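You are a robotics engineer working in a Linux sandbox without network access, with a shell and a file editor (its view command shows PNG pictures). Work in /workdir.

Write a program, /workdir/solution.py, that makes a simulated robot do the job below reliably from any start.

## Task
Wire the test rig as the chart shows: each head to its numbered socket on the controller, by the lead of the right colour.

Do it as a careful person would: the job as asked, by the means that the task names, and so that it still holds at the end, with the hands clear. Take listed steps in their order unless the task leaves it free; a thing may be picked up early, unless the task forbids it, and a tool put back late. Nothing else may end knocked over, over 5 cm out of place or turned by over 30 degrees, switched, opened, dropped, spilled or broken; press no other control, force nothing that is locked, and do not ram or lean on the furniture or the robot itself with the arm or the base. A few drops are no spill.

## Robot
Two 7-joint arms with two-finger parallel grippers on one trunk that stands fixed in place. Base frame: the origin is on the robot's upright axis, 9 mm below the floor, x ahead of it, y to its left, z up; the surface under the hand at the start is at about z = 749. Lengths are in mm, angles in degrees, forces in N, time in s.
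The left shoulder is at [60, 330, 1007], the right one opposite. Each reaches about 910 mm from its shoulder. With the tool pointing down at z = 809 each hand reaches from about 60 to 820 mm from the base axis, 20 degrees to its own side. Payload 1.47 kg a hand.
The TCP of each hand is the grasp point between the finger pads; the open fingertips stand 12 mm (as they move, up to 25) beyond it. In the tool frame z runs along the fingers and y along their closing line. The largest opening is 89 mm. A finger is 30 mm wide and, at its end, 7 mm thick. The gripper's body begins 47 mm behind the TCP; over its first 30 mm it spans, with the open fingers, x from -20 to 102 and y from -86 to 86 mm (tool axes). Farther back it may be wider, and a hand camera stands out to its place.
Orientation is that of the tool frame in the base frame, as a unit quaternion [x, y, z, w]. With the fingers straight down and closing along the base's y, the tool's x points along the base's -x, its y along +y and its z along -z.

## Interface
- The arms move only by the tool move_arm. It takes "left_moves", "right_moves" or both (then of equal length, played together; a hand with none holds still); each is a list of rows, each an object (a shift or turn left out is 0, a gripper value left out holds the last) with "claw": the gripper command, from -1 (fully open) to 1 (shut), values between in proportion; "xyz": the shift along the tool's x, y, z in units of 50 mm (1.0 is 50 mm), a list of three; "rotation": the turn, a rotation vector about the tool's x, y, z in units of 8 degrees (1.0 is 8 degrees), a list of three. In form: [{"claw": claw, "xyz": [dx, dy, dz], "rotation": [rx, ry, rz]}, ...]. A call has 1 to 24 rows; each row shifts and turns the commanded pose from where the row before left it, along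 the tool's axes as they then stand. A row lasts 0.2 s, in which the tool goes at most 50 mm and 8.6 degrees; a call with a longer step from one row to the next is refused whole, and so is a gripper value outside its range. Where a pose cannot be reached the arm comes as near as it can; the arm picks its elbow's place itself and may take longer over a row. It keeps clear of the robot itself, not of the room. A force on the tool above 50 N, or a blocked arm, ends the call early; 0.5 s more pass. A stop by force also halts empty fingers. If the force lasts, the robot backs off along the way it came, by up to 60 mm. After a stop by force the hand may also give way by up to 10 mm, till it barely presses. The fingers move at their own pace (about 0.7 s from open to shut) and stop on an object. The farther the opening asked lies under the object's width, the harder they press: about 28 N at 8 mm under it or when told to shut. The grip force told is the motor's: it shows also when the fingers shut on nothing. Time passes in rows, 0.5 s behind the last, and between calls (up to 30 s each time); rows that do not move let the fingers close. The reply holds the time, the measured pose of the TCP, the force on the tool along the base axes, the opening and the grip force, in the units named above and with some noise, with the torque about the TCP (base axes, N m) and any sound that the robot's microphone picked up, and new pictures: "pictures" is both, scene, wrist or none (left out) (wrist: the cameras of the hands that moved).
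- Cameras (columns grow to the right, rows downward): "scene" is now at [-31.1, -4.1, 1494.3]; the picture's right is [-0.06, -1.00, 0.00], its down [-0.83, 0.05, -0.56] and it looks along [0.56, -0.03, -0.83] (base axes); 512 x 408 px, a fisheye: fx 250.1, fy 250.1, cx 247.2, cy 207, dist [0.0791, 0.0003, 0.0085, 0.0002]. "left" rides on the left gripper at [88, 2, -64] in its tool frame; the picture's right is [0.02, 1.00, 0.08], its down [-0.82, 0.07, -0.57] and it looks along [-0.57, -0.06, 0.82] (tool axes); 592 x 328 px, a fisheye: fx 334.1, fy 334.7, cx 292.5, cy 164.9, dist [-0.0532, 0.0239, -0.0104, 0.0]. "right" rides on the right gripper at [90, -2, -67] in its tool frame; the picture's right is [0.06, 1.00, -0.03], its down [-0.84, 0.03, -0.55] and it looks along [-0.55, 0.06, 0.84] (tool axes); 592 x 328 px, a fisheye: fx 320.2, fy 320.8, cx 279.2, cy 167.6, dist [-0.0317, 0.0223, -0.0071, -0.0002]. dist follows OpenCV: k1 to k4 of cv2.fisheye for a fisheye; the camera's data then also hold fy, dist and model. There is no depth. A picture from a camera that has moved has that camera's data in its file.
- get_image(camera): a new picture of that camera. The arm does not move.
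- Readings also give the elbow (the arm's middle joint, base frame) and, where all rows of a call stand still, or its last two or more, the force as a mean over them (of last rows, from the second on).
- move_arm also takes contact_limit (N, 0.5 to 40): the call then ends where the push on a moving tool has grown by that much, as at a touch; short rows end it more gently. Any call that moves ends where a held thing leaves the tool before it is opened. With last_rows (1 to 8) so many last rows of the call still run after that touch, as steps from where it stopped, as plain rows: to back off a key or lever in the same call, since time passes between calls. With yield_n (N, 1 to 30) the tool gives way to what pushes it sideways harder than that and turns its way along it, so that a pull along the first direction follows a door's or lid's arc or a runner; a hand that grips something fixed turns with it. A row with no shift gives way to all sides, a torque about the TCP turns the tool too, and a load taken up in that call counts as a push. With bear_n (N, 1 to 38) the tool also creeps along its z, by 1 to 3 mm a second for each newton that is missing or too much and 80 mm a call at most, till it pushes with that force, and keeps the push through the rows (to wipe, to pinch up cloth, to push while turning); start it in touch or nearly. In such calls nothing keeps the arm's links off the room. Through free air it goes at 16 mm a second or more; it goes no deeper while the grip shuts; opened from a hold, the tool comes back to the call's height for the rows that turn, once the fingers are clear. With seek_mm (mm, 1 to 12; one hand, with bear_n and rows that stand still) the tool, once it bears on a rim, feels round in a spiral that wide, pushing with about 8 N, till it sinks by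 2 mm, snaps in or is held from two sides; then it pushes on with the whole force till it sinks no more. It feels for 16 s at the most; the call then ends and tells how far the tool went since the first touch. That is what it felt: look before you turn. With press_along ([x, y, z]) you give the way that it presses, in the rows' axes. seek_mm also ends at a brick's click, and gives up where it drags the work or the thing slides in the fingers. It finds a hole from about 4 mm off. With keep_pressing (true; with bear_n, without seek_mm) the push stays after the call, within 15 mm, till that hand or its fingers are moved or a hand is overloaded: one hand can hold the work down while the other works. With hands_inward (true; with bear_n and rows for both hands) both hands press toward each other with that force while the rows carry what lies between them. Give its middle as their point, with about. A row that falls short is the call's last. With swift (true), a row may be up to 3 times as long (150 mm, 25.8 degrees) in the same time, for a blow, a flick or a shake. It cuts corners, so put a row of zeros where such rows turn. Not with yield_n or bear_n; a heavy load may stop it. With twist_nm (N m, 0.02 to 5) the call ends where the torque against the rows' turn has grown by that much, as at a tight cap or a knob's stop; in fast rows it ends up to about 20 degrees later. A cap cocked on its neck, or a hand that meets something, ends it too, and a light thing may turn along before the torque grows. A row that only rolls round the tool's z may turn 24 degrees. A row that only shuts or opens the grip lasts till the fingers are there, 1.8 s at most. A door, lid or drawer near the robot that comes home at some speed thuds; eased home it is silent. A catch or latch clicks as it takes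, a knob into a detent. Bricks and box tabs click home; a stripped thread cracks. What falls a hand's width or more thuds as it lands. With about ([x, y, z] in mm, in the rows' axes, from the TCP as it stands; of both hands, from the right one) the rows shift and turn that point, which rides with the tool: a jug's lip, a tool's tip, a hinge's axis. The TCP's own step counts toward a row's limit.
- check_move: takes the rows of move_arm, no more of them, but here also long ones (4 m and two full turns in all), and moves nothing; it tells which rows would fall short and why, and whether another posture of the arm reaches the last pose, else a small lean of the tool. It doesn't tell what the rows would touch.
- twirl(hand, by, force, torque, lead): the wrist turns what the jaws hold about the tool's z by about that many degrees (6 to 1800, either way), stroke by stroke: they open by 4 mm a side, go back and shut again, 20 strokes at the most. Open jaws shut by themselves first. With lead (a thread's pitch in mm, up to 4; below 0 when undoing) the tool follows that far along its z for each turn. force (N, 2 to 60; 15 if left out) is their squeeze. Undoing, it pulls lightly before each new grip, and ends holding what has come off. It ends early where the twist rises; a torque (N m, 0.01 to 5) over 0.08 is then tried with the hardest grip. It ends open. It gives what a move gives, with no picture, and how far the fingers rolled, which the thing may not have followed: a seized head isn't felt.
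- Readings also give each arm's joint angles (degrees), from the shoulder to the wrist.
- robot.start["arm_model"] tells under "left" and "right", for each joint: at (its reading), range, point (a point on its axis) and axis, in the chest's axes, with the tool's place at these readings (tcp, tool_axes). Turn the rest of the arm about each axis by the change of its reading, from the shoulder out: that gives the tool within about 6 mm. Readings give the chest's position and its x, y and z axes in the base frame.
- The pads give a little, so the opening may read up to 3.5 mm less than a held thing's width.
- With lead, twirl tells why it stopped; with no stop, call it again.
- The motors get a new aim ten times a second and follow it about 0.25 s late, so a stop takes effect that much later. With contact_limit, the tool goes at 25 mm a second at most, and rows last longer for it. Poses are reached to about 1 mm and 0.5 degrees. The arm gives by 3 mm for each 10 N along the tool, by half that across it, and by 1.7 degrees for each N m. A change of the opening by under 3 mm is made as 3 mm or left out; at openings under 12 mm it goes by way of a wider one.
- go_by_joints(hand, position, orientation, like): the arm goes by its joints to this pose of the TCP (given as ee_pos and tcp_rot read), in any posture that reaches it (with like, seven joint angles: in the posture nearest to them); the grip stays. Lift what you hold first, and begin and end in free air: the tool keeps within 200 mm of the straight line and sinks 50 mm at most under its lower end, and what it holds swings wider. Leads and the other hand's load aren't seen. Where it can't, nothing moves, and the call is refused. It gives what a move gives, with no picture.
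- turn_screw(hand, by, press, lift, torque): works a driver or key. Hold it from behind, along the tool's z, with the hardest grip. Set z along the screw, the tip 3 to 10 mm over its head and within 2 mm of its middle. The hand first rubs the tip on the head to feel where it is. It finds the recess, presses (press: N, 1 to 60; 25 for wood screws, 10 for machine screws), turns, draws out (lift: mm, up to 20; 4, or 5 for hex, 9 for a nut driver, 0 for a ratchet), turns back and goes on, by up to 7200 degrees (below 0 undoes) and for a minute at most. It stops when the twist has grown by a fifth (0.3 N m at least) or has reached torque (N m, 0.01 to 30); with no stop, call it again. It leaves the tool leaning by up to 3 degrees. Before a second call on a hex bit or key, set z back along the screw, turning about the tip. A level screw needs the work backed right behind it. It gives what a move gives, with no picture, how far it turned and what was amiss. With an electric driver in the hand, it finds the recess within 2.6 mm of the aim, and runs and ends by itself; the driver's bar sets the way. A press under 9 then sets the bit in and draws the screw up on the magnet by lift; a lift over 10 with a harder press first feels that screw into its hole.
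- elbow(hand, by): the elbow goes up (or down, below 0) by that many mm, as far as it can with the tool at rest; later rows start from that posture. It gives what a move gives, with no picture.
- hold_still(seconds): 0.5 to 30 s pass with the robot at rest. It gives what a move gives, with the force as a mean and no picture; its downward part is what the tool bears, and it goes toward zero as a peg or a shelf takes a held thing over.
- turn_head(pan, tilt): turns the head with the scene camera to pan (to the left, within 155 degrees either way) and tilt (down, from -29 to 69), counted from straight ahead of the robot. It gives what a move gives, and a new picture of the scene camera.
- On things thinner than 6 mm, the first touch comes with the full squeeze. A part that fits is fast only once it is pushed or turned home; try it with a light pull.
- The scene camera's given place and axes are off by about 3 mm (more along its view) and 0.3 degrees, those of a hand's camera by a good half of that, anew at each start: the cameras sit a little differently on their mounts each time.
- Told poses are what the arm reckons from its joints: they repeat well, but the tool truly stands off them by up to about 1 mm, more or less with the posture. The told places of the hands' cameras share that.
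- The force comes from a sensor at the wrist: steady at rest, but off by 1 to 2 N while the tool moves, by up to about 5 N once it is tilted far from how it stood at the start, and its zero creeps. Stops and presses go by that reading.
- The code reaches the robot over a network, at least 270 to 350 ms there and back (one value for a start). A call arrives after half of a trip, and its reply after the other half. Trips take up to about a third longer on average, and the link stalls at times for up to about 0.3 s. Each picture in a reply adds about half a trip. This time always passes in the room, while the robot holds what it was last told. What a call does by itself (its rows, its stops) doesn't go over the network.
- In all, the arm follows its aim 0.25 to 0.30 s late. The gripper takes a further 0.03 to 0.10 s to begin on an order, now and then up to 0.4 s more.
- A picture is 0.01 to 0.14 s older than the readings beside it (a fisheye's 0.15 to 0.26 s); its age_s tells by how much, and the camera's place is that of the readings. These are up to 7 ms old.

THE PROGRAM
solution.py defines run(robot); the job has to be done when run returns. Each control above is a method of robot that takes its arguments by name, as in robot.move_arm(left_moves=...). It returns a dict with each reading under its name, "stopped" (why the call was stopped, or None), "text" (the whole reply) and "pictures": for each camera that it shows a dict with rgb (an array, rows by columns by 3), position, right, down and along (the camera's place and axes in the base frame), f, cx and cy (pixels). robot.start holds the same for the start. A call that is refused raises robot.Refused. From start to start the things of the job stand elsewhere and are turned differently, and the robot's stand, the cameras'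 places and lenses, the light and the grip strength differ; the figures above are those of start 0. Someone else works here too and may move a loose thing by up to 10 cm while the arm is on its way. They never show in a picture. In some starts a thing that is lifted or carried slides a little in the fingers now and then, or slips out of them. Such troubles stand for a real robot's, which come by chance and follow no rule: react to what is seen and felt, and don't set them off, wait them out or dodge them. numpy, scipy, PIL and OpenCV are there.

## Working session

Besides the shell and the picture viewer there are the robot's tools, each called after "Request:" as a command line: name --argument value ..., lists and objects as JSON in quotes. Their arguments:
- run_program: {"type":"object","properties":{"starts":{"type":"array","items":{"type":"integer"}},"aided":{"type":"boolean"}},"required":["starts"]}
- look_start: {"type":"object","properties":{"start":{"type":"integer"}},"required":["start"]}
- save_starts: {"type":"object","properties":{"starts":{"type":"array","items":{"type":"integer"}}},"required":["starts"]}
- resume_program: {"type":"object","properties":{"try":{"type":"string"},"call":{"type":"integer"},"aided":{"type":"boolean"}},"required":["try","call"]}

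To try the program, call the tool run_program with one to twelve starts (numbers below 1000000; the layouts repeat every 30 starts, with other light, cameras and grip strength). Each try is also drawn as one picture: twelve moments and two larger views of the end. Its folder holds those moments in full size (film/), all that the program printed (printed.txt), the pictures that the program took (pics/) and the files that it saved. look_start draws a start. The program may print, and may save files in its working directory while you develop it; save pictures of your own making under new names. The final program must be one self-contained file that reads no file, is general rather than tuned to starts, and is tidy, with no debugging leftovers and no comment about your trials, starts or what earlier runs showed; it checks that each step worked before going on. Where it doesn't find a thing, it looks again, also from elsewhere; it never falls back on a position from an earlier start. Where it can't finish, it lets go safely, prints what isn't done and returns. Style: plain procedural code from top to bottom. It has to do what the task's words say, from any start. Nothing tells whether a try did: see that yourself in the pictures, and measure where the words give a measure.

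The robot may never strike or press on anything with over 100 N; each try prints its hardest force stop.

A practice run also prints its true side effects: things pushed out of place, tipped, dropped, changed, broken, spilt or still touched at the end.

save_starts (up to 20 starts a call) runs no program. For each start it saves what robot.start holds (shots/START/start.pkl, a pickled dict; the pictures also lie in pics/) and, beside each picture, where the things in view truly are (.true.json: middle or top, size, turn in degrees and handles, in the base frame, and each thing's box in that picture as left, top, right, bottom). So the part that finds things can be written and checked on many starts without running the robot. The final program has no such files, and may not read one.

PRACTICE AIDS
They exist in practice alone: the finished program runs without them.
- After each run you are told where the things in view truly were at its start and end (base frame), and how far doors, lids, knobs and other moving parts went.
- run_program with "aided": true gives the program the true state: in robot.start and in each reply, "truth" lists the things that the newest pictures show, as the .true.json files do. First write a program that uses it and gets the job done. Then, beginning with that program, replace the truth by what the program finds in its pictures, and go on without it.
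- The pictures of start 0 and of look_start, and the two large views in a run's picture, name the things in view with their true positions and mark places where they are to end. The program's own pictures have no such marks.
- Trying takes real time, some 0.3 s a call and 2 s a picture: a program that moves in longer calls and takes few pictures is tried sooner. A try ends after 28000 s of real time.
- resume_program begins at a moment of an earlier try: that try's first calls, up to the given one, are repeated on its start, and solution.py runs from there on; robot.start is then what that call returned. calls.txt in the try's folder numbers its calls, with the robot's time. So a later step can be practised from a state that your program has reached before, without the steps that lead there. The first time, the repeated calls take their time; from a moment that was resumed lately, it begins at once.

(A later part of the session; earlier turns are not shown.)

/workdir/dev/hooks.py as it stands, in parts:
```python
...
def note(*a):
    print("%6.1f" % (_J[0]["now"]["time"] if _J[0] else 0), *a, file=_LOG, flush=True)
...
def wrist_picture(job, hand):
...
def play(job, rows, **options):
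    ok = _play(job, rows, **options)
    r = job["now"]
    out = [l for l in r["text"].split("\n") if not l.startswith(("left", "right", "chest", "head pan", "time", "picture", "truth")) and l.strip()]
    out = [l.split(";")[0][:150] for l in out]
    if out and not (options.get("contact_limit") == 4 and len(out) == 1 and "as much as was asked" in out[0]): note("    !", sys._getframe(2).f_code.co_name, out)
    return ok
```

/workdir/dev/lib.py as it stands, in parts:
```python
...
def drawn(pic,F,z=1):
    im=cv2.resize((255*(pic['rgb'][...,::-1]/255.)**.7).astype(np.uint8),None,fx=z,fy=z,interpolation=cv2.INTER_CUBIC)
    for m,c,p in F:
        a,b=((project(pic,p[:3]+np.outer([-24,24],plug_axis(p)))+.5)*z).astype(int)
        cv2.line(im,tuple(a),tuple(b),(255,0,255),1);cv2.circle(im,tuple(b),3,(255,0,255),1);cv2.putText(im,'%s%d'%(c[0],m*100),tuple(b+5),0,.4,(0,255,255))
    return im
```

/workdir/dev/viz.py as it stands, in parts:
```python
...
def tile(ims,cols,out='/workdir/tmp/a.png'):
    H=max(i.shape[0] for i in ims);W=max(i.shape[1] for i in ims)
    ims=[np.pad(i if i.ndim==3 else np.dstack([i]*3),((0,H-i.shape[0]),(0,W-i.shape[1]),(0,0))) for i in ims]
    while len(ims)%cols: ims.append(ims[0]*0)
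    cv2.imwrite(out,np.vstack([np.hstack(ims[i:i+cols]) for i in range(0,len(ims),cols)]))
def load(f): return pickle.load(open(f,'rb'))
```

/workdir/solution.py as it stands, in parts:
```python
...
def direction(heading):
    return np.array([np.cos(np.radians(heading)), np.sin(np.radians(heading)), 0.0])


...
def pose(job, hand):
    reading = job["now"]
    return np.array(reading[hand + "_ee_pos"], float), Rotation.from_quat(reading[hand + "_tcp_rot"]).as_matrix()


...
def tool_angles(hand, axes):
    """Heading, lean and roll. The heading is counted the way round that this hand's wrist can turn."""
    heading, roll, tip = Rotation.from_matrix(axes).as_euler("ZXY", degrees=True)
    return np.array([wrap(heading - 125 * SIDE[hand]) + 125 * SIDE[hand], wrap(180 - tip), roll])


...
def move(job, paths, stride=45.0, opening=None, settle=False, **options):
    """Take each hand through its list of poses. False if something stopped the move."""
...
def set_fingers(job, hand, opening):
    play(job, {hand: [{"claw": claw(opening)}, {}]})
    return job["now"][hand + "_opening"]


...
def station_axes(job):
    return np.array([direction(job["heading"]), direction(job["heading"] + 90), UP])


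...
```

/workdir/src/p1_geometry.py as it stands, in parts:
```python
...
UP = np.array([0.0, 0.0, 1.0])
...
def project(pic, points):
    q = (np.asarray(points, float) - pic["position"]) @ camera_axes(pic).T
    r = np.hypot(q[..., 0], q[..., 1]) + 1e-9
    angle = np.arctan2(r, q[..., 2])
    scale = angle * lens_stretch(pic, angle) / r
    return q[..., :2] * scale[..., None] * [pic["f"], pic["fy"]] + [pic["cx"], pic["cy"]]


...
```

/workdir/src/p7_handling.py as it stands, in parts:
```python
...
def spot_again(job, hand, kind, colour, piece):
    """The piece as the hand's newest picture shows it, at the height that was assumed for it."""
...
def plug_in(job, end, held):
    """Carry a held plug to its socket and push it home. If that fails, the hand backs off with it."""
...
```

```bash
cd /workdir; grep -E "STEP|grip|pushed|!|no grasp|crossed" runs/010_start4/log.txt | cut -c1-170 | sed "s/stopped in row 4 (.*hand): it sank and bears again, or is held from two sides/sank/; s/tool went since the first touch//" | head -100
```

```text
  21.0 STEP ('left', 'green') cable [-114.9   63.    16. ] [121.6  16.5] 283
  29.6 crossed [419.6 112.8 742.8 100.3   0.4] over lying 2.0
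  37.2 grip left green touched True short -0.4 opening 3.5 held [-6.3 -0.  23.2] angles [98.9 -0.3  0. ]
  60.6 STEP ('right', 'blue') plug [ -55.2 -361.2    6.8] [243.3   0. ] 0
  68.0 crossed [ 441.  -327.7  748.  -122.5   11.1] over lying 2.9
  68.0 no grasp
  79.8 STEP ('left', 'green') cable [-72.2 281.7   4. ] [25.5 -2.8] 49
  88.1 crossed [471.1 313.8 746.8  25.4   0. ] over lying 6.0
  95.4 grip left green touched True short -0.1 opening 2.9 held [-6.  -0.  24.3] angles [25.5  0.   0. ]
 122.3 STEP ('left', 'red') plug [-290.2  255.1    6.8] [89.5  0. ] 0
 129.8 crossed [253.3 303.1 745.8  89.4   5.4] over lying 0.7
 137.9 grip left red touched True short -0.1 opening 12.8 held [-5.8  0.  19.2] angles [89.5 -0.2 -0.1]
 153.2     ! do_step ['the left : [7.2, -1.1, 2.7]', 'heard: snap', 'stopped in row 4 (left hand): it sank and bears again, or is held from
 153.2 pushed 24 snap True rel [ 2.2 -0.7  1.7]
 163.5 STEP ('right', 'green') plug [ -88.  -176.2    6.8] [299.1   0. ] 0
 170.8 crossed [ 422.6 -141.9  746.3  -61.1    4.8] over lying 1.2
 178.0 grip right green touched True short 0.9 opening 12.8 held [-6.3 -0.  20.1] angles [-60.8   0.   -0.3]
 189.3     ! do_step ['the right : [7.4, -0.7, 1.4]', 'heard: snap', 'stopped in row 4 (right hand): it sank and bears again, or is held fr
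 189.3 pushed 24 snap True rel [1.4 0.4 0.5]
 199.6 STEP ('right', 'red') plug [-242.2 -314.3    6.8] [260.5   0. ] 0
 207.1 crossed [ 257.6 -265.5  745.1  -99.    -2.6] over lying -0.0
 214.7 grip right red touched True short 0.8 opening 12.8 held [-6.2 -0.  20.3] angles [-98.9   0.1   0.5]
 228.8     ! do_step ['the right : [7.0, -0.5, 2.0]', 'sank']
 228.8 pushed 24 snap False rel [ 1.3 -0.1  0.8]
 236.3     ! do_step ['the right : [8.7, -0.9, 1.4]', 'heard: snap', 'stopped in row 4 (right hand): it sank and bears again, or is held fr
 236.3 pushed 32 snap True rel [2.8 0.4 0.6]
 246.6 STEP ('right', 'blue') cable [ -86.4 -226.7    4.8] [-66.9  -3.3] 139
 254.1 crossed [ 420.5 -191.8  741.8  -65.5    6. ] over lying 1.0
 261.6 grip right blue touched True short 0.9 opening 3.5 held [-6.4  0.  24.3] angles [-64.7  -0.1  -0.1]
 264.9     ! lay_down ['stopped in row 2 (right hand): the force on the tool changed by as much as was asked']
 280.1 STEP ('left', 'blue') plug [-131.7  238.9    6.8] [107.2   0. ] 0
 287.2 crossed [410.  275.8 746.9 110.2  11.8] over lying 1.8
 294.6 grip left blue touched True short -0.2 opening 12.8 held [-6.8 -0.  20. ] angles [110.   -0.1   0.2]
 309.3     ! do_step ['the left : [7.4, -1.0, 0.8]', 'heard: snap', 'stopped in row 4 (left hand): it sank and bears again, or is held from
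 309.3 pushed 24 snap True rel [ 3.5 -0.4 -0.2]
 319.4 STEP ('left', 'green') plug [-209.6  358.6    6.8] [62.5  0. ] 0
 326.9 crossed [342.  400.1 745.3  64.3   0.6] over lying 0.1
 334.0 grip left green touched True short -0.3 opening 12.8 held [-6.6  0.  19.9] angles [64.1  0.  -0.2]
 347.4     ! do_step ['the left : [6.8, -0.3, 0.3]', 'heard: snap', 'stopped in row 4 (left hand): it sank and bears again, or is held from
 347.4 pushed 24 snap True rel [ 3.7 -0.1 -0.4]
 357.8 STEP ('left', 'yellow') plug [-200.2  255.3    6.8] [72.6  0. ] 0
 365.1 crossed [343.6 297.8 744.8  71.4   1. ] over lying -0.3
 372.4 grip left yellow touched True short -0.2 opening 12.8 held [-5.7  0.  20. ] angles [71.4 -0.1 -0.3]
 384.6     ! do_step ['the left : [9.6, -0.8, 0.9]', 'heard: snap', 'stopped in row 4 (left hand): it sank and bears again, or is held from
 384.6 pushed 24 snap True rel [ 5.  -0.1 -0.1]
 394.9 STEP ('left', 'white') plug [-162.   291.6    6.8] [82.2  0. ] 0
 401.9 crossed [385.7 330.1 747.7  85.6   7.9] over lying 2.6
 409.4 grip left white touched True short -0.2 opening 13.2 held [-6.6  0.  19.8] angles [85.8  0.  -0.2]
 421.5     ! do_step ['the left : [5.5, -0.6, 0.8]', 'heard: snap', 'stopped in row 4 (left hand): it sank and bears again, or is held from
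 421.5 pushed 24 snap True rel [ 3.8 -0.2 -0.6]
 431.8 STEP ('right', 'white') plug [-180.  -328.     6.8] [267.   0.] 0
 439.1 crossed [ 318.4 -283.6  748.1  -96.     8.2] over lying 3.0
 446.5 grip right white touched True short 0.8 opening 12.8 held [-6.6 -0.  20. ] angles [-95.7  -0.4   0.1]
 472.3     ! do_step ['the right : [2.6, 0.6, -0.5]']
 472.3 pushed 24 snap False rel [-2.2  1.1 -1.6]
 484.9     ! do_step ['the right : [7.7, 0.2, 0.5]', 'heard: snap', 'stopped in row 4 (right hand): it sank and bears again, or is held fro
 484.9 pushed 32 snap True rel [ 5.   0.9 -1.3]
 495.2 STEP ('right', 'yellow') plug [-196.2 -356.1    6.8] [276.3   0. ] 0
 502.1 crossed [ 299.9 -313.4  746.3  -83.1    2.8] over lying 1.2
 509.3 grip right yellow touched True short 0.5 opening 12.8 held [-6.  -0.  20.8] angles [-82.8  -0.1   0.4]
 522.5     ! do_step ['the right : [8.2, -0.2, 1.0]', 'heard: snap', 'stopped in row 4 (right hand): it sank and bears again, or is held fr
 522.5 pushed 24 snap True rel [ 3.7  0.7 -0. ]
 532.9 STEP ('right', 'blue') plug [ -86.  -264.2    6.8] [266.9   0. ] 0
 550.3 STEP ('right', 'blue') cable [-137.9  -73.5   15.6] [-79.5  -5.1] 200
 557.0 crossed [386.9 -38.6 743.5 -83.4  10.5] over lying 2.7
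 569.0 grip right blue touched True short 0.8 opening 5.9 held [-6.2  0.  25.3] angles [-81.6   0.1   0.2]
 575.9     ! lay_down ['stopped in row 5 (right hand): the force on the tool changed by as much as was asked']
 578.0     ! lay_down ['stopped in row 1 (right hand): the force on the tool changed by as much as was asked']
 592.5 STEP ('right', 'blue') plug [ -99.1 -240.7    6.8] [289.5   0. ] 0
 599.1 crossed [ 405.7 -204.3  748.8  -68.     0.2] over lying 3.6
 606.5 grip right blue touched True short 0.9 opening 13.2 held [-6.  -0.  20.1] angles [-67.8  -0.1  -0.1]
 631.3     ! do_step ['the right : [2.7, 0.0, -0.7]']
 631.3 pushed 24 snap False rel [-3.6  0.5 -1.4]
 637.4     ! do_step ['the right : [10.7, -0.4, -0.8]', 'heard: snap', 'stopped in row 4 (right hand): it sank and bears again, or is held 
 637.4 pushed 32 snap True rel [ 3.8  0.1 -0.6]
```

View /workdir/runs/010_start4/film.png

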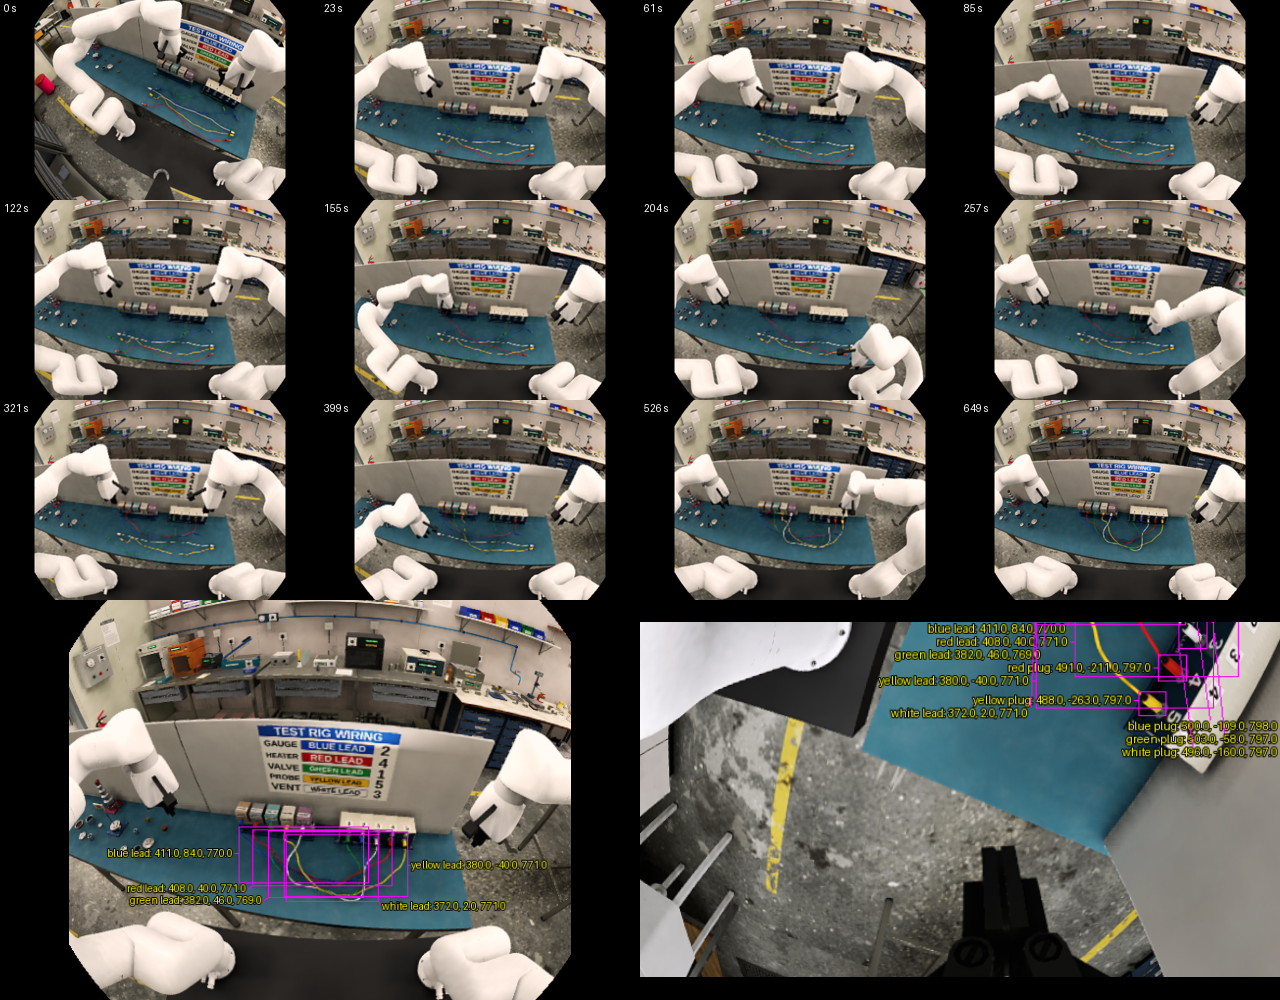

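```bash
cd /workdir && cat > dev/lg.sh <<'E'
#!/bin/bash
# short log: lg.sh dir [pattern]
grep -E "${2:-STEP|grip|pushed|!|no grasp|spot .* 0 None|seated}" $1/log.txt | sed -E "s/stopped in row ([0-9]+) \([a-z]* hand\): /row\1 /; s/it sank and bears again, or is held from two sides/sank/; s/the [a-z]* tool went since the first touch: //; s/the force on the tool changed by as much as was asked/force/; s/[()',]//g; s/ +/ /g; s/touched True //; s/ angles.*//; s/ do_step//" | cut -c1-150 | awk '/STEP/{printf "\n%s",$0;next}{$1="";printf " |%s",$0}END{print ""}'
E
chmod +x dev/lg.sh; dev/lg.sh runs/010_start6 "STEP|grip|pushed|! (lay|take|plug_in|let)|no grasp|None$"; dev/lg.sh runs/010_start0 "STEP|grip|pushed|! (lay|take|plug_in|let)|no grasp|None$"
```

```text
 20.8 STEP left green cable [-142.7 148. 149.3] [ 52.3 -25.6] 259
 36.1 STEP left white cable [-65.9 198. 2.9] [72.5 1.9] 243 | no grasp
 50.9 STEP right white cable [-53.6 -35.1 4.5] [-89. 7.7] 171 | no grasp
 69.6 STEP right green plug [ -56.2 -262.2 6.8] [274.9 0. ] 0 | grip right green short 2.6 opening 13.2 held [-5.9 -0. 21.8] | pushed 24 snap False rel [-3. 2.5 0.8] | pushed 32 snap False rel [0.8 0.9 3.2]
 143.3 STEP left green cable [-93.3 45.7 3.8] [74.6 0.3] 265 | grip left green short 2.8 opening 0.0 held [-6.6 0. 26.4]
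 168.8 STEP left white cable [-73.4 68.9 3.3] [83.3 -1.9] 370 | grip left white short 3.5 opening 2.4 held [-6.1 0. 27. ]
 208.3 STEP right red plug [-262.1 -345. 6.8] [260.9 0. ] 0 | grip right red short -0.6 opening 13.2 held [-6.1 -0. 18.7] | pushed 24 snap True rel [3.2 0. 0.9]
 249.1 STEP right blue plug [-103. -341.8 6.8] [253.4 0. ] 0 | grip right blue short -0.3 opening 13.2 held [-6.3 -0. 18.9] | pushed 24 snap True rel [ 2.4 0.7 -1.1]
 287.1 STEP right white plug [-116.8 -96.1 6.8] [341.2 0. ] 0 | grip right white short 3.2 opening 13.2 held [-6. 0. 22.7] | pushed 24 snap True rel [ 5. 0.9 -0.7]
 322.8 STEP left red plug [-226.7 282.5 6.8] [73.3 0. ] 0 | grip left red short -0.4 opening 12.8 held [-5.6 0. 18.8] | front roll 0 err [-0.8 -1.6 -0.2] hole None | pushed 24 snap True rel [3.4 1. 0.2]
 359.2 STEP right yellow plug [-226.1 -451.3 6.8] [262.7 0. ] 0 | grip right yellow short -0.2 opening 13.2 held [-6.2 -0. 19.8] | pushed 24 snap True rel [4.4 0.1 0. ]
 396.2 STEP left yellow plug [-203.6 167.1 6.8] [77.1 0. ] 0 | grip left yellow short -0.3 opening 13.2 held [-5.7 -0. 18.9] | pushed 24 snap True rel [ 3.8 -0.4 0.8]
 434.7 STEP left blue plug [-151.7 255.6 6.8] [86.6 0. ] 0 | grip left blue short -0.3 opening 13.2 held [-6.1 -0. 18.9] | front roll 0 err [-0.5 -0.2 1.2] hole None | pushed 24 snap False rel [3. 0.9 1.3] | pushed 32 snap True rel [ 3.1 -0.6 -0.5]
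 493.5 STEP left green cable [-77.8 105.5 3. ] [63.7 1.5] 202 | grip left green short 0.2 opening 3.6 held [-6.1 -0. 23.7]
 532.1 STEP right green plug [-168.4 -264.4 6.8] [268.4 0. ] 0 | grip right green short -0.3 opening 13.2 held [-5.9 -0. 19.6] | pushed 24 snap False rel [-0.2 0.4 0.8] | pushed 32 snap False rel [-2.9 2.4 -0.9]
 622.7 STEP left white cable [-103.5 -158.1 35.8] [130. -17.7] 520 | grip left white touched False short -7.5 opening 2.8 held [-6.2 0. 16. ] | ! lay_down [row2 force]

 28.8 STEP left green cable [-69.1 151.7 5.4] [53.5 -1.6] 126 | grip left green short 0.7 opening 2.7 held [-5.8 0. 24.9]
 71.1 STEP left blue cable [-67.3 21.9 6.8] [74.7 2. ] 178 | grip left blue short 3.7 opening 2.7 held [-6.3 0. 27.4]
 111.7 STEP right green cable [-81.9 74.4 6.7] [-52.2 -6.5] 310 | grip right green touched False short -7.2 opening 2.7 held [-6.2 0. 16. ]
 150.8 STEP right yellow cable [-104.6 -167.9 105.2] [-56.9 -36.5] 200
 166.9 STEP right green plug [ -40. -186.9 6.8] [344.3 0. ] 0 | no grasp
 182.2 STEP right yellow cable [-62.2 -36.3 2.5] [-65.4 0. ] 296 | grip right yellow short -1.1 opening 2.7 held [-6.5 0. 23.5]
 222.7 STEP right yellow plug [ -47.8 -309.2 6.8] [321.8 0. ] 0 | grip right yellow short 2.4 opening 13.5 held [-5.3 0. 21.6] | pushed 24 snap False rel [ 5. 0.2 -0.2] | pushed 32 snap True rel [ 5.9 0.1 -1.6]
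 271.5 STEP left blue plug [-76.9 125.5 6.8] [-2.4 0. ] 0 | grip left blue short 0.3 opening 13.2 held [-5.9 -0. 20.7] | pushed 24 snap True rel [ 3.7 -0.1 -1.4]
 309.5 STEP left yellow plug [-118.1 226.2 6.8] [55.4 0. ] 0 | grip left yellow short 0.2 opening 13.5 held [-5.7 -0. 20.5] | front roll 0 err [ 1.6 19.9 -3.6] hole None | pushed 24 snap False rel [-12.2 28.4 1.7] | pushed 32 snap False rel [ 3.1 35.7 -1.3] | ! lay_down [row6 force]
 360.3 STEP right red plug [-235.3 -240.5 6.8] [259.2 0. ] 0 | grip right red short -0.4 opening 13.5 held [-5.1 -0. 19.6] | pushed 24 snap False rel [ 3.2 -0.2 1.2] | pushed 32 snap False rel [-0.5 0.9 -2.3]
 437.2 STEP right white plug [-217.8 -383.9 6.8] [269.1 0. ] 0 | grip right white short -0.5 opening 13.2 held [-6.5 -0. 19.1] | pushed 24 snap True rel [ 5.2 0. -0.8]
 474.8 STEP right green cable [-105. -193.2 6.9] [-25. 4.3] 45 | grip right green short 3.5 opening 3.6 held [-5.5 0. 27. ] | ! lay_down [row4 the held thing left the tool]
 512.2 STEP left white plug [-261.3 241.1 6.8] [103.2 0. ] 0 | grip left white short 0.2 opening 13.5 held [-5.3 0. 20. ] | pushed 24 snap True rel [ 3. 0. -0.9]
 549.8 STEP left green plug [-158.1 328.6 6.8] [34.3 0. ] 0 | grip left green short 0.2 opening 13.5 held [-5.5 -0. 19.4] | pushed 24 snap True rel [ 3.1 -0.2 -1.2]
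 585.4 STEP left red plug [-209.2 296.1 6.8] [98. 0.] 0 | grip left red short 0.4 opening 13.5 held [-5.6 0. 19.5] | pushed 24 snap True rel [ 3.2 -0.1 -0.7]
 622.5 STEP right green plug [ -78.6 -212.6 6.8] [351.3 0. ] 0 | grip right green short -0.9 opening 13.2 held [-5.8 0. 18.6] | pushed 24 snap True rel [2.8 0.5 0.3]
```

```bash
cd /workdir && awk '$1>=69 && $1<=135' runs/010_start6/log.txt | grep -v plugs | cut -c1-170 | tail -8;  awk '$1>=545 && $1<=600' runs/010_start6/log.txt | grep -v plugs | cut -c1-170; awk '$1>=320 && $1<=410' runs/010_start0/log.txt | grep -v "plugs\|spot" | cut -c1-170; grep -h "front" runs/010_start*/log.txt | cut -c14-80 | paste - - | column -t | tr -s ' '; python -c "
import sys,time; sys.path.insert(0,'dev')
from lib import *
ims=[]
for f in sorted(glob.glob('runs/010_start[06]/w*plug_in.pkl')):
  d=load(f);p=d['pic'];pl,R=p['tool']
  u,v=project(p,pl+R@[-15,0,19]).astype(int)
  im=np.pad(p['rgb'][...,::-1],((0,60),(0,0),(0,0)))[v-85:v+75,u-45:u+45]
  im=cv2.resize((255*(im/255.)**.5).astype(np.uint8),None,fx=1.5,fy=1.5,interpolation=cv2.INTER_CUBIC);cv2.putText(im,str(int(d['time'])),(2,12),0,.45,(0,255,255));ims.append(im)
tile(ims,9)
"
```

```text
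  76.7 crossed [ 477.3 -174.8  741.9  -83.7   -2.2] over lying 2.1
  83.9 grip right green touched True short 2.6 opening 13.2 held [-5.9 -0.  21.8] angles [-83.8   0.1  12.3]
  89.4   pic 33 plug_in green plug [510.0, -1.0, 793.0] tilt 90 in tool [-6.4  0.3 21.5]
  89.4 front roll 0 err [-0.1 -0.1 -0.5] hole [-0.1 -0.7 -0.5]
 109.2     ! do_step ['the right tool went since the first touch: [2.6, 1.3, 1.4]']
 109.2 pushed 24 snap False rel [-3.   2.5  0.8]
 115.2     ! do_step ['the right tool went since the first touch: [7.7, 1.0, 1.8]', 'stopped in row 4 (right hand): it sank and bears again, or is held from two sides']
 115.2 pushed 32 snap False rel [0.8 0.9 3.2]
 549.0 grip right green touched True short -0.3 opening 13.2 held [-5.9 -0.  19.6] angles [-92.3  -0.1   0.1]
 554.7   pic 114 plug_in green plug [510.0, -1.0, 793.0] tilt 89 in tool [-6.2 -0.2 19. ]
 554.7 front roll 0 err [ 0.2  0.3 -0.8] hole [-0.  -0.5 -0.2]
 574.5     ! do_step ['the right tool went since the first touch: [4.8, -0.3, 1.7]']
 574.5 pushed 24 snap False rel [-0.2  0.4  0.8]
 593.5     ! do_step ['the right tool went since the first touch: [-0.2, 2.3, -1.2]']
 593.5 pushed 32 snap False rel [-2.9  2.4 -0.9]
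 324.5 grip left yellow touched True short 0.2 opening 13.5 held [-5.7 -0.  20.5] angles [49.7  0.   0.1]
 329.1   pic 73 plug_in yellow plug [545.0, 156.0, 840.0] tilt 90 in tool [-3.8  0.2 19.8]
 329.1 front roll 0 err [ 1.6 19.9 -3.6] hole None
 333.1     ! do_step ['the left tool went since the first touch: [1.0, 13.6, 4.8]']
 333.1 pushed 24 snap False rel [-12.2  28.4   1.7]
 338.7     ! do_step ['the left tool went since the first touch: [14.4, 17.2, 2.4]', 'stopped in row 4 (left hand): it sank and bears again, or is held from two sides']
 338.7 pushed 32 snap False rel [ 3.1 35.7 -1.3]
 344.1     ! lay_down ['stopped in row 6 (left hand): the force on the tool changed by as much as was asked']
 356.7   pic 75 survey_leads
 360.3   pic 77 survey_leads
 360.3 STEP ('right', 'red') plug [-235.3 -240.5    6.8] [259.2   0. ] 0
 368.3 crossed [ 335.1 -229.   754.  -103.2    1.4] over lying -0.9
 375.6 grip right red touched True short -0.4 opening 13.5 held [-5.1 -0.  19.6] angles [-103.3    0.1    0.1]
 382.6   pic 80 plug_in red plug [529.0, -236.0, 810.0] tilt 90 in tool [-5.2  0.3 18.7]
 382.6 front roll 0 err [ 0.2  0.4 -0.6] hole [ 0.   0.  -0.2]
 393.7     ! do_step ['the right tool went since the first touch: [7.2, -0.7, 2.8]', 'stopped in row 4 (right hand): it sank and bears again, or is held from two sides']
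 393.7 pushed 24 snap False rel [ 3.2 -0.2  1.2]bash: column: command not found
```

View /workdir/tmp/a.png

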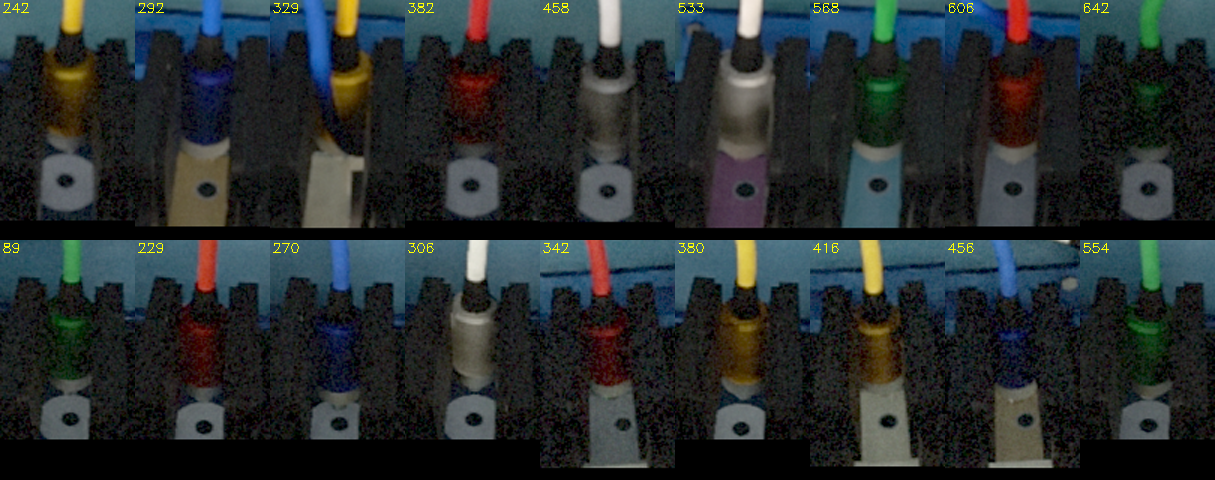

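```bash
cd /workdir && grep -E " (554.7|382.6|329.1|324.5) s" runs/010_start6/calls.txt runs/010_start0/calls.txt; cat > dev/exp7.py <<'E'

def run(robot):
    d = pickle.load(open("/workdir/runs/010_start6/w114_right_plug_in.pkl", "rb"))
    job = dict(d["job"], robot=robot, now=robot.start); _J[0] = job
    hand = "right"; ahead = direction(job["rows"][hand]["heading"]); S = station_axes(job)
    p0, axes = pose(job, hand); p0 = p0 + 16 * ahead + [0, -0.8, 0.6]
    def show():
        r = job["now"]
        note((pose(job, hand)[0] - p0) @ S.T, np.array(r.get(hand + "_mean force", r[hand + "_ft_force"])) @ S.T, tool_angles(hand, pose(job, hand)[1]), r[hand + "_opening"])
    move(job, {hand: [(p0 - 3 * ahead, axes)]}, stride=6, settle=True); show()
    for i in range(20):
        play(job, {hand: [{"xyz": (ahead @ axes / 50).tolist()}, {}, {}]}); show()
        if job["now"][hand + "_ft_force"][0] < -34: break
    for i in range(18):
        play(job, {hand: [{"xyz": (-ahead @ axes / 50).tolist()}, {}, {}]}); show()
E
cat src/p*.py dev/hooks.py dev/exp7.py > solution.py
```

```text
runs/010_start6/calls.txt:286 554.7 s move_arm
runs/010_start0/calls.txt:157 324.5 s move_arm
runs/010_start0/calls.txt:159 329.1 s move_arm
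runs/010_start0/calls.txt:187 382.6 s move_arm
```

Request:
resume_program --try "010_start6" --call 286

```text
start 6: the program ran to its end; ended at 611 s after 39 calls; force stops 0; side effects: tr green lead b is still touched; picture: runs/011_start6/film.png
truly, at the start (base frame, mm): blue lead middle [400.0, 57.0, 736.0]; blue plug middle [436.0, 355.0, 740.0], turned -171.0 degrees; blue plug middle [424.0, -251.0, 740.0], turned -18.0 degrees; red lead middle [303.0, 78.0, 736.0]; red plug middle [362.0, 385.0, 740.0], turned 158.0 degrees; red plug middle [266.0, -240.0, 740.0], turned 171.0 degrees; green lead middle [532.0, 120.0, 736.0]; green plug middle [551.0, 419.0, 740.0], turned -8.0 degrees; green plug middle [478.0, -177.0, 740.0], turned -176.0 degrees; yellow lead middle [334.0, -40.0, 736.0]; yellow plug middle [372.0, 264.0, 740.0], turned 171.0 degrees; yellow plug middle [294.0, -349.0, 740.0], turned -7.0 degrees; white lead middle [523.0, 202.0, 737.0]; white plug middle [586.0, 513.0, 740.0], turned -165.0 degrees; white plug middle [515.0, -121.0, 740.0], turned 4.0 degrees
truly, at the end (base frame, mm): blue lead middle [442.0, 156.0, 762.0]; blue plug middle [573.0, 387.0, 824.0], turned -92.0 degrees; blue plug middle [532.0, -56.0, 792.0], turned 87.0 degrees; red lead middle [439.0, 99.0, 764.0]; red plug middle [568.0, 329.0, 824.0], turned -91.0 degrees; red plug middle [522.0, -159.0, 792.0], turned -112.0 degrees; green lead middle [411.0, 90.0, 754.0]; green plug middle [534.0, 230.0, 740.0], turned -80.0 degrees; green plug middle [525.0, -4.0, 793.0], turned -95.0 degrees; yellow lead middle [427.0, 40.0, 762.0]; yellow plug middle [557.0, 212.0, 824.0], turned -80.0 degrees; yellow plug middle [518.0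, -211.0, 792.0], turned 87.0 degrees; white lead middle [454.0, 145.0, 748.0]; white plug middle [572.0, 436.0, 740.0], turned -43.0 degrees; white plug middle [527.0, -107.0, 792.0], turned -97.0 degrees; thumb nut middle [447.0, 698.0, 740.0], turned -59.0 degrees
```

```bash
cd /workdir; cat runs/011_start6/log.txt | tr -s ' '
```

```text
 556.7 [-2.3 -0.1 0.6] [ 0.3 -0.2 -0.2] [-5.6 -0.2 -0.1] 13.2
 558.1 [-1.6 -0. 0.3] [ 0.2 -0.4 -0.2] [-5.6 -0.2 -0.1] 13.2
 559.5 [-0.7 -0.1 0.4] [ 0. -0.2 -0.4] [-5.6 -0.2 -0.1] 13.2
 561.0 [0.2 0.1 0.2] [ 0.1 -0.3 -0.2] [-5.6 -0.2 -0.1] 13.2
 562.4 [ 1.4 -0.8 0.2] [-0.1 -0.5 -0.2] [-5.6 -0.2 -0.1] 13.2
 563.8 [ 1.9 -0.5 0.1] [-0.6 -0.3 -0.1] [-5.6 -0.2 -0.1] 13.2
 565.2 [ 2.5 -0.5 0. ] [-1.8 -0.5 0.1] [-5.6 -0.3 -0.1] 13.2
 566.6 [ 3.2 0.1 -0.2] [-4. -0.9 0.4] [-5.6 -0.3 -0.1] 13.2
 568.0 [ 3.2 0.1 -0.2] [-4.1 -1. 0.4] [-5.6 -0.3 -0.1] 13.2
 569.4 [ 3.7 0.2 -0.7] [-6.1 -0.8 0.9] [-5.5 -0.5 -0.1] 13.2
 570.9 [ 3.8 0.2 -0.7] [-6.6 -0.9 0. ] [-5.4 -0.4 -0.3] 13.2
 572.3 [ 4.2 0.3 -0.8] [-8. -1.3 0.4] [-5.4 -0.4 -0.3] 13.2
 573.7 [ 4.6 0.5 -0.9] [-9.9 -2.1 1.2] [-5.4 -0.6 -0.4] 13.2
 575.1 [ 4.7 0.4 -0.9] [-10.2 -1.4 1.2] [-5.3 -0.7 -0.1] 13.2
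 576.5 [ 4.8 0.6 -1. ] [-11.7 -1.8 1.6] [-5.3 -0.7 -0.3] 13.2
 577.9 [ 5.5 0.6 -0.8] [-12.2 -2.4 1.6] [-5.3 -0.8 -0.3] 13.2
 579.4 [ 5.5 0.6 -0.8] [-13.3 -2.8 2.3] [-5.3 -0.8 -0.4] 12.8
 580.8 [ 5.8 0.7 -0.8] [-14.9 -3.8 2.9] [-5.3 -0.9 -0.4] 12.8
 582.2 [ 6.4 0.7 -0.8] [-16.4 -4.5 3.7] [-5.3 -1. -0.5] 13.2
 583.6 [ 6.8 0.7 -0.8] [-18.4 -5.4 4.6] [-5.4 -1.1 -0.5] 13.2
 585.0 [ 6.8 0.7 -0.8] [-19.2 -5.8 4.9] [-5.4 -1.1 -0.6] 13.2
 586.4 [ 6.8 0.8 -0.8] [-19.1 -5.8 4.9] [-5.4 -1.1 -0.6] 13.2
 587.9 [ 6.8 0.7 -0.8] [-17.1 -4.7 4. ] [-5.3 -1. -0.5] 13.2
 589.3 [ 6.8 0.7 -0.9] [-15.1 -3.7 3.1] [-5.3 -1. -0.4] 13.2
 590.7 [ 6.8 0.6 -0.9] [-13.1 -2.8 2.3] [-5.3 -0.9 -0.4] 13.2
 592.1 [ 6.7 0.6 -0.9] [-11.3 -2. 1.4] [-5.3 -0.8 -0.3] 13.2
 593.5 [ 6.7 0.6 -1. ] [-9.6 -1.2 0.6] [-5.3 -0.7 -0.1] 13.2
 594.9 [ 6.7 0.6 -1. ] [-8.1 -1.8 0.3] [-5.4 -0.7 -0.3] 13.2
 596.3 [ 6.7 0.6 -1.1] [-6.4 -1.2 -0.5] [-5.4 -0.6 -0.3] 12.8
 597.7 [ 6.6 0.6 -1.1] [-4.5 -0.3 -1.4] [-5.4 -0.3 -0.1] 12.8
 599.2 [ 6.7 0.5 -1.1] [-2.6 0.6 -2.3] [-5.4 -0.3 -0.1] 12.8
 600.6 [ 6.6 0.4 -1.1] [-0.3 2.2 -3.5] [-5.3 -0.3 -0. ] 12.8
 602.0 [ 6.6 0.4 -1.1] [ 1.8 3.2 -4.3] [-5.3 -0.2 0.1] 12.8
 603.4 [ 6.5 0.4 -1.2] [ 3.4 2.9 -4.6] [-5.4 -0.1 0.1] 12.8
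 604.8 [ 6.4 0.3 -1.1] [ 5.1 3.6 -5.2] [-5.4 -0. 0.1] 12.8
 606.2 [ 5. 0.1 -1.3] [ 5.5 3.7 -5. ] [-5.4 -0. 0.1] 12.8
 607.7 [ 1.2 -0.6 0.1] [ 0.2 -0.3 -0.6] [-5.5 -0.1 -0.1] 12.8
 609.1 [ 0.3 -0.6 0. ] [ 0.2 -0.3 -0.2] [-5.5 -0.1 -0.1] 12.8
 610.5 [-0.9 -0.8 -0.1] [ 0.2 -0.4 -0.3] [-5.5 -0.1 -0.1] 12.8
```

```bash
cd /workdir && python - <<'E'
s=open('dev/exp7.py').read()
s=s[:s.index('    for i in range(20)')]+'''    for force in (20, 34):
        play(job, {hand: [{}] * 8}, bear_n=force, press_along=(ahead @ axes).tolist(), pictures="wrist"); show()
        wrist_picture(job, hand)
        play(job, {hand: [{}] * 3}); show()
    for i in range(14):
        play(job, {hand: [{"xyz": (-1.5 * ahead @ axes / 50).tolist()}, {}, {}]}); show()
    wrist_picture(job, hand)
'''
open('dev/exp7.py','w').write(s)
E
cat src/p*.py dev/hooks.py dev/exp7.py > solution.py
```

```text
(no output)
```

Request:
resume_program --try "010_start6" --call 286 --aided true

```text
start 6: the program ran to its end; ended at 585 s after 20 calls; force stops 0; side effects: tr green lead b is still touched; picture: runs/012_start6/film.png
truly, at the start (base frame, mm): blue lead middle [400.0, 57.0, 736.0]; blue plug middle [436.0, 355.0, 740.0], turned -171.0 degrees; blue plug middle [424.0, -251.0, 740.0], turned -18.0 degrees; red lead middle [303.0, 78.0, 736.0]; red plug middle [362.0, 385.0, 740.0], turned 158.0 degrees; red plug middle [266.0, -240.0, 740.0], turned 171.0 degrees; green lead middle [532.0, 120.0, 736.0]; green plug middle [551.0, 419.0, 740.0], turned -8.0 degrees; green plug middle [478.0, -177.0, 740.0], turned -176.0 degrees; yellow lead middle [334.0, -40.0, 736.0]; yellow plug middle [372.0, 264.0, 740.0], turned 171.0 degrees; yellow plug middle [294.0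, -349.0, 740.0], turned -7.0 degrees; white lead middle [523.0, 202.0, 737.0]; white plug middle [586.0, 513.0, 740.0], turned -165.0 degrees; white plug middle [515.0, -121.0, 740.0], turned 4.0 degrees
truly, at the end (base frame, mm): blue lead middle [442.0, 156.0, 761.0]; blue plug middle [573.0, 387.0, 824.0], turned -92.0 degrees; blue plug middle [532.0, -56.0, 792.0], turned 87.0 degrees; red lead middle [439.0, 98.0, 764.0]; red plug middle [568.0, 329.0, 824.0], turned -91.0 degrees; red plug middle [522.0, -159.0, 792.0], turned -113.0 degrees; green lead middle [412.0, 91.0, 753.0]; green plug middle [534.0, 230.0, 740.0], turned -80.0 degrees; green plug middle [535.0, -4.0, 790.0], turned -96.0 degrees; yellow lead middle [427.0, 40.0, 762.0]; yellow plug middle [557.0, 212.0, 824.0], turned -80.0 degrees; yellow plug middle [518.0, -211.0, 792.0], turned 87.0 degrees; white lead middle [454.0, 145.0, 747.0]; white plug middle [572.0, 436.0, 740.0], turned -43.0 degrees; white plug middle [527.0, -107.0, 792.0], turned -97.0 degrees; thumb nut middle [447.0, 698.0, 740.0], turned -59.0 degrees
```

```bash
cd /workdir; cat runs/012_start6/log.txt | tr -s ' '
```

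```text
 556.7 [-2.6 0.5 0. ] [ 0.2 -0.2 -0.3] [-5.6 0. 0. ] 13.2
 559.1 [ 6.7 1.2 -1.6] [-14.2 -3.9 4.5] [-5. -1.2 -0.6] 13.2
 559.1 pic 1 run green plug [533.0, -3.0, 792.0] tilt 90 in tool [-6.7 0.2 19.2]
 560.7 [ 6.7 1.2 -1.6] [-21.4 -6.1 7.3] [-5. -1.2 -0.6] 13.2
 563.1 [13.2 0.9 -4. ] [-29.2 -9. 8.4] [-4.9 -2.3 -0.9] 13.2
 563.1 pic 2 run green plug [535.0, -4.0, 790.0] tilt 95 in tool [-2.6 -0.2 18.8]
 564.7 [13.2 0.9 -4.1] [-31.3 -9.7 8.6] [-4.9 -2.1 -0.9] 12.8
 566.1 [13.2 0.9 -4.1] [-30.2 -9.8 7.7] [-4.9 -2.3 -1. ] 12.8
 567.5 [13.2 0.9 -4.1] [-26.3 -8.1 5.7] [-4.9 -2.1 -0.9] 12.8
 568.9 [13.2 0.9 -4.1] [-24.2 -7. 4.7] [-4.9 -2. -0.8] 12.8
 570.3 [13.2 0.8 -4.2] [-20.7 -5.2 3. ] [-5. -1.8 -0.8] 12.8
 571.8 [13.2 0.8 -4.2] [-18.8 -5.6 2.5] [-5. -1.8 -0.8] 12.8
 573.2 [13.2 0.8 -4.2] [-15.3 -3.9 1. ] [-5. -1.7 -0.6] 12.8
 574.6 [13.2 0.8 -4.2] [-12.9 -2.8 0.1] [-5. -1.6 -0.5] 12.8
 576.0 [13.2 0.8 -4.2] [-11. -1.9 -0.6] [-5. -1.5 -0.4] 12.8
 577.4 [13.1 0.7 -4.3] [-7. 0.1 -2.3] [-5.2 -1.2 -0.3] 12.8
 578.8 [13.1 0.7 -4.3] [-5.5 -0.5 -2.6] [-5. -1.2 -0.3] 12.8
 580.3 [13. 0.7 -4.3] [-2.1 1.4 -4.8] [-5.3 -1. -0.2] 12.8
 581.7 [13. 0.7 -4.3] [-0.3 2.3 -5.7] [-5.3 -0.9 -0. ] 12.8
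 583.1 [12.9 0.6 -4.3] [ 3.3 3.9 -7.5] [-5.3 -0.7 -0. ] 12.8
 584.5 [12.9 0.6 -4.4] [ 4.8 3.3 -7.8] [-5.3 -0.6 -0. ] 12.8
 584.5 pic 3 run green plug [535.0, -4.0, 790.0] tilt 96 in tool [-2.4 -0.2 18.5]
```

```bash
cd /workdir && python - <<'E'
s=open('dev/exp7.py').read()
s=s[:s.index('    for force in')]+'''    for force in (10, 16, 20, 23, 26, 29, 32):
        play(job, {hand: [{"xyz": (0.05 * ahead @ axes / 50).tolist()}] * 10}, bear_n=force, yield_n=1.5, press_along=(ahead @ axes).tolist(), pictures="wrist"); show()
        wrist_picture(job, hand)
        if "snap" in job["now"]["text"]: break
    play(job, {hand: [{}] * 3}); show()
    play(job, {hand: [{}] * 8}, yield_n=1.5); show()
    play(job, {hand: [{}] * 3}); show()
    set_fingers(job, hand, 26); show()
    wrist_picture(job, hand)
'''
open('dev/exp7.py','w').write(s)
E
cat src/p*.py dev/hooks.py dev/exp7.py > solution.py
```

```text
(no output)
```

Request:
resume_program --try "010_start6" --call 286 --aided true

```text
start 6: the program ran to its end; ended at 580 s after 11 calls; force stops 0; side effects: none; picture: runs/013_start6/film.png
truly, at the start (base frame, mm): blue lead middle [400.0, 57.0, 736.0]; blue plug middle [436.0, 355.0, 740.0], turned -171.0 degrees; blue plug middle [424.0, -251.0, 740.0], turned -18.0 degrees; red lead middle [303.0, 78.0, 736.0]; red plug middle [362.0, 385.0, 740.0], turned 158.0 degrees; red plug middle [266.0, -240.0, 740.0], turned 171.0 degrees; green lead middle [532.0, 120.0, 736.0]; green plug middle [551.0, 419.0, 740.0], turned -8.0 degrees; green plug middle [478.0, -177.0, 740.0], turned -176.0 degrees; yellow lead middle [334.0, -40.0, 736.0]; yellow plug middle [372.0, 264.0, 740.0], turned 171.0 degrees; yellow plug middle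 [294.0, -349.0, 740.0], turned -7.0 degrees; white lead middle [523.0, 202.0, 737.0]; white plug middle [586.0, 513.0, 740.0], turned -165.0 degrees; white plug middle [515.0, -121.0, 740.0], turned 4.0 degrees
truly, at the end (base frame, mm): blue lead middle [442.0, 156.0, 762.0]; blue plug middle [573.0, 387.0, 824.0], turned -92.0 degrees; blue plug middle [532.0, -56.0, 792.0], turned 87.0 degrees; red lead middle [439.0, 99.0, 764.0]; red plug middle [568.0, 329.0, 824.0], turned -91.0 degrees; red plug middle [522.0, -159.0, 792.0], turned -112.0 degrees; green lead middle [413.0, 91.0, 754.0]; green plug middle [534.0, 230.0, 740.0], turned -80.0 degrees; green plug middle [537.0, -4.0, 793.0], turned -94.0 degrees; yellow lead middle [427.0, 40.0, 763.0]; yellow plug middle [557.0, 212.0, 824.0], turned -80.0 degrees; yellow plug middle [518.0, -211.0, 792.0], turned 87.0 degrees; white lead middle [454.0, 145.0, 748.0]; white plug middle [572.0, 436.0, 740.0], turned -43.0 degrees; white plug middle [527.0, -107.0, 792.0], turned -97.0 degrees; thumb nut middle [447.0, 698.0, 740.0], turned -59.0 degrees
```

```bash
cd /workdir; cat runs/013_start6/log.txt | tr -s ' '
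```

```text
 556.7 [-2.3 -0.1 0.6] [ 0.3 -0.2 -0.2] [-5.6 -0.2 -0.1] 13.2
 559.5 [ 4.5 0.7 -1.1] [-7.5 -1.1 1. ] [-5.2 -0.8 -0.3] 13.2
 559.5 pic 1 run green plug [530.0, -3.0, 792.0] tilt 89 in tool [-5.9 -0.2 19.4]
 562.5 [ 6.6 0.1 -0.3] [-14.4 -1.5 1.6] [-4.9 -1.8 -0.3] 13.2
 562.5 pic 2 run green plug [532.0, -4.0, 793.0] tilt 88 in tool [-6.3 -0.4 19.1]
 565.4 [ 7.1 0.2 -0.3] [-19.1 -1. 1.5] [-4.8 -2.2 -0.4] 13.2
 565.4 pic 3 run green plug [533.0, -4.0, 793.0] tilt 87 in tool [-6.9 -0.3 19.1]
 568.4 [ 7.6 0.1 -0.1] [-22.4 -0.9 1.6] [-4.7 -2.4 -0.4] 12.8
 568.4 pic 4 run green plug [533.0, -4.0, 793.0] tilt 87 in tool [-6.5 -0.3 19.2]
 571.4 ! <module> ['heard: snap']
 571.4 [12.2 0.2 -0.4] [-24.2 -0.9 0.6] [-4.6 -2.6 -0.4] 12.8
 571.4 pic 5 run green plug [537.0, -4.0, 793.0] tilt 88 in tool [-5.9 -0. 19. ]
 573.0 [12.3 0.1 -0.4] [-26.4 -1.1 0.7] [-4.6 -2.5 -0.4] 12.8
 575.4 [12.4 0.1 -0.5] [-26.3 -1.1 0.6] [-4.6 -2.5 -0.4] 12.8
 576.8 [12.4 0.1 -0.5] [-26.2 -1. 0.5] [-4.6 -2.5 -0.4] 12.8
 579.0 [12.4 0.1 -0.5] [-0.2 -0.1 -0.3] [-4.7 -2.5 -0.6] 26.0
 579.0 pic 6 run green plug [537.0, -4.0, 793.0] tilt 88 in tool [-5.7 0.1 18.9]
```

```bash
cd /workdir
python -c "
import sys,time; sys.path.insert(0,'dev')
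from lib import *
ims=[]
for s,ts in ((6,(143.3,168.8)),(0,(71.1,474.8,309.5)),(4,(532.9,550.3,246.6))):
  ds=[load(f) for f in sorted(glob.glob(f'runs/010_start{s}/w*spot_again.pkl'))]
  for t in ts:
    d=[d for d in ds if d['time']>t][1];p=d['pic'];pl,R=p['tool']
    im=drawn(p,[])
    for sg in (1,-1):
      q=project(p,pl-70*UP+np.array([[-15,10*sg,26],[15,10*sg,26],[15,17*sg,26],[-15,17*sg,26]])@R.T)
      cv2.polylines(im,[q.round().astype(np.int32)],True,(255,0,255))
    im=im[:260,140:440].copy();cv2.putText(im,f'{s} {t}',(2,12),0,.45,(0,255,255));ims.append(im)
tile(ims,4)
"; awk '$1>=532 && $1<=548' runs/010_start4/log.txt | grep -v plugs | cut -c1-170
```

```text
 532.9   pic 110 survey_leads
 532.9 STEP ('right', 'blue') plug [ -86.  -264.2    6.8] [266.9   0. ] 0
 536.3   pic 111 spot_again blue plug [417.0, -230.0, 746.0] tilt 90 in tool [ -7.   59.1 190.4]
 536.3 spot plug 0.73 [ 418.7 -229.1  745.1  269.3    0. ]
 539.4   pic 112 spot_again red plug [491.0, -212.0, 797.0] tilt 91 in tool [11.6 67.5 51.7]
 539.4 spot plug 0.0 None
 546.7   pic 114 survey_leads
```

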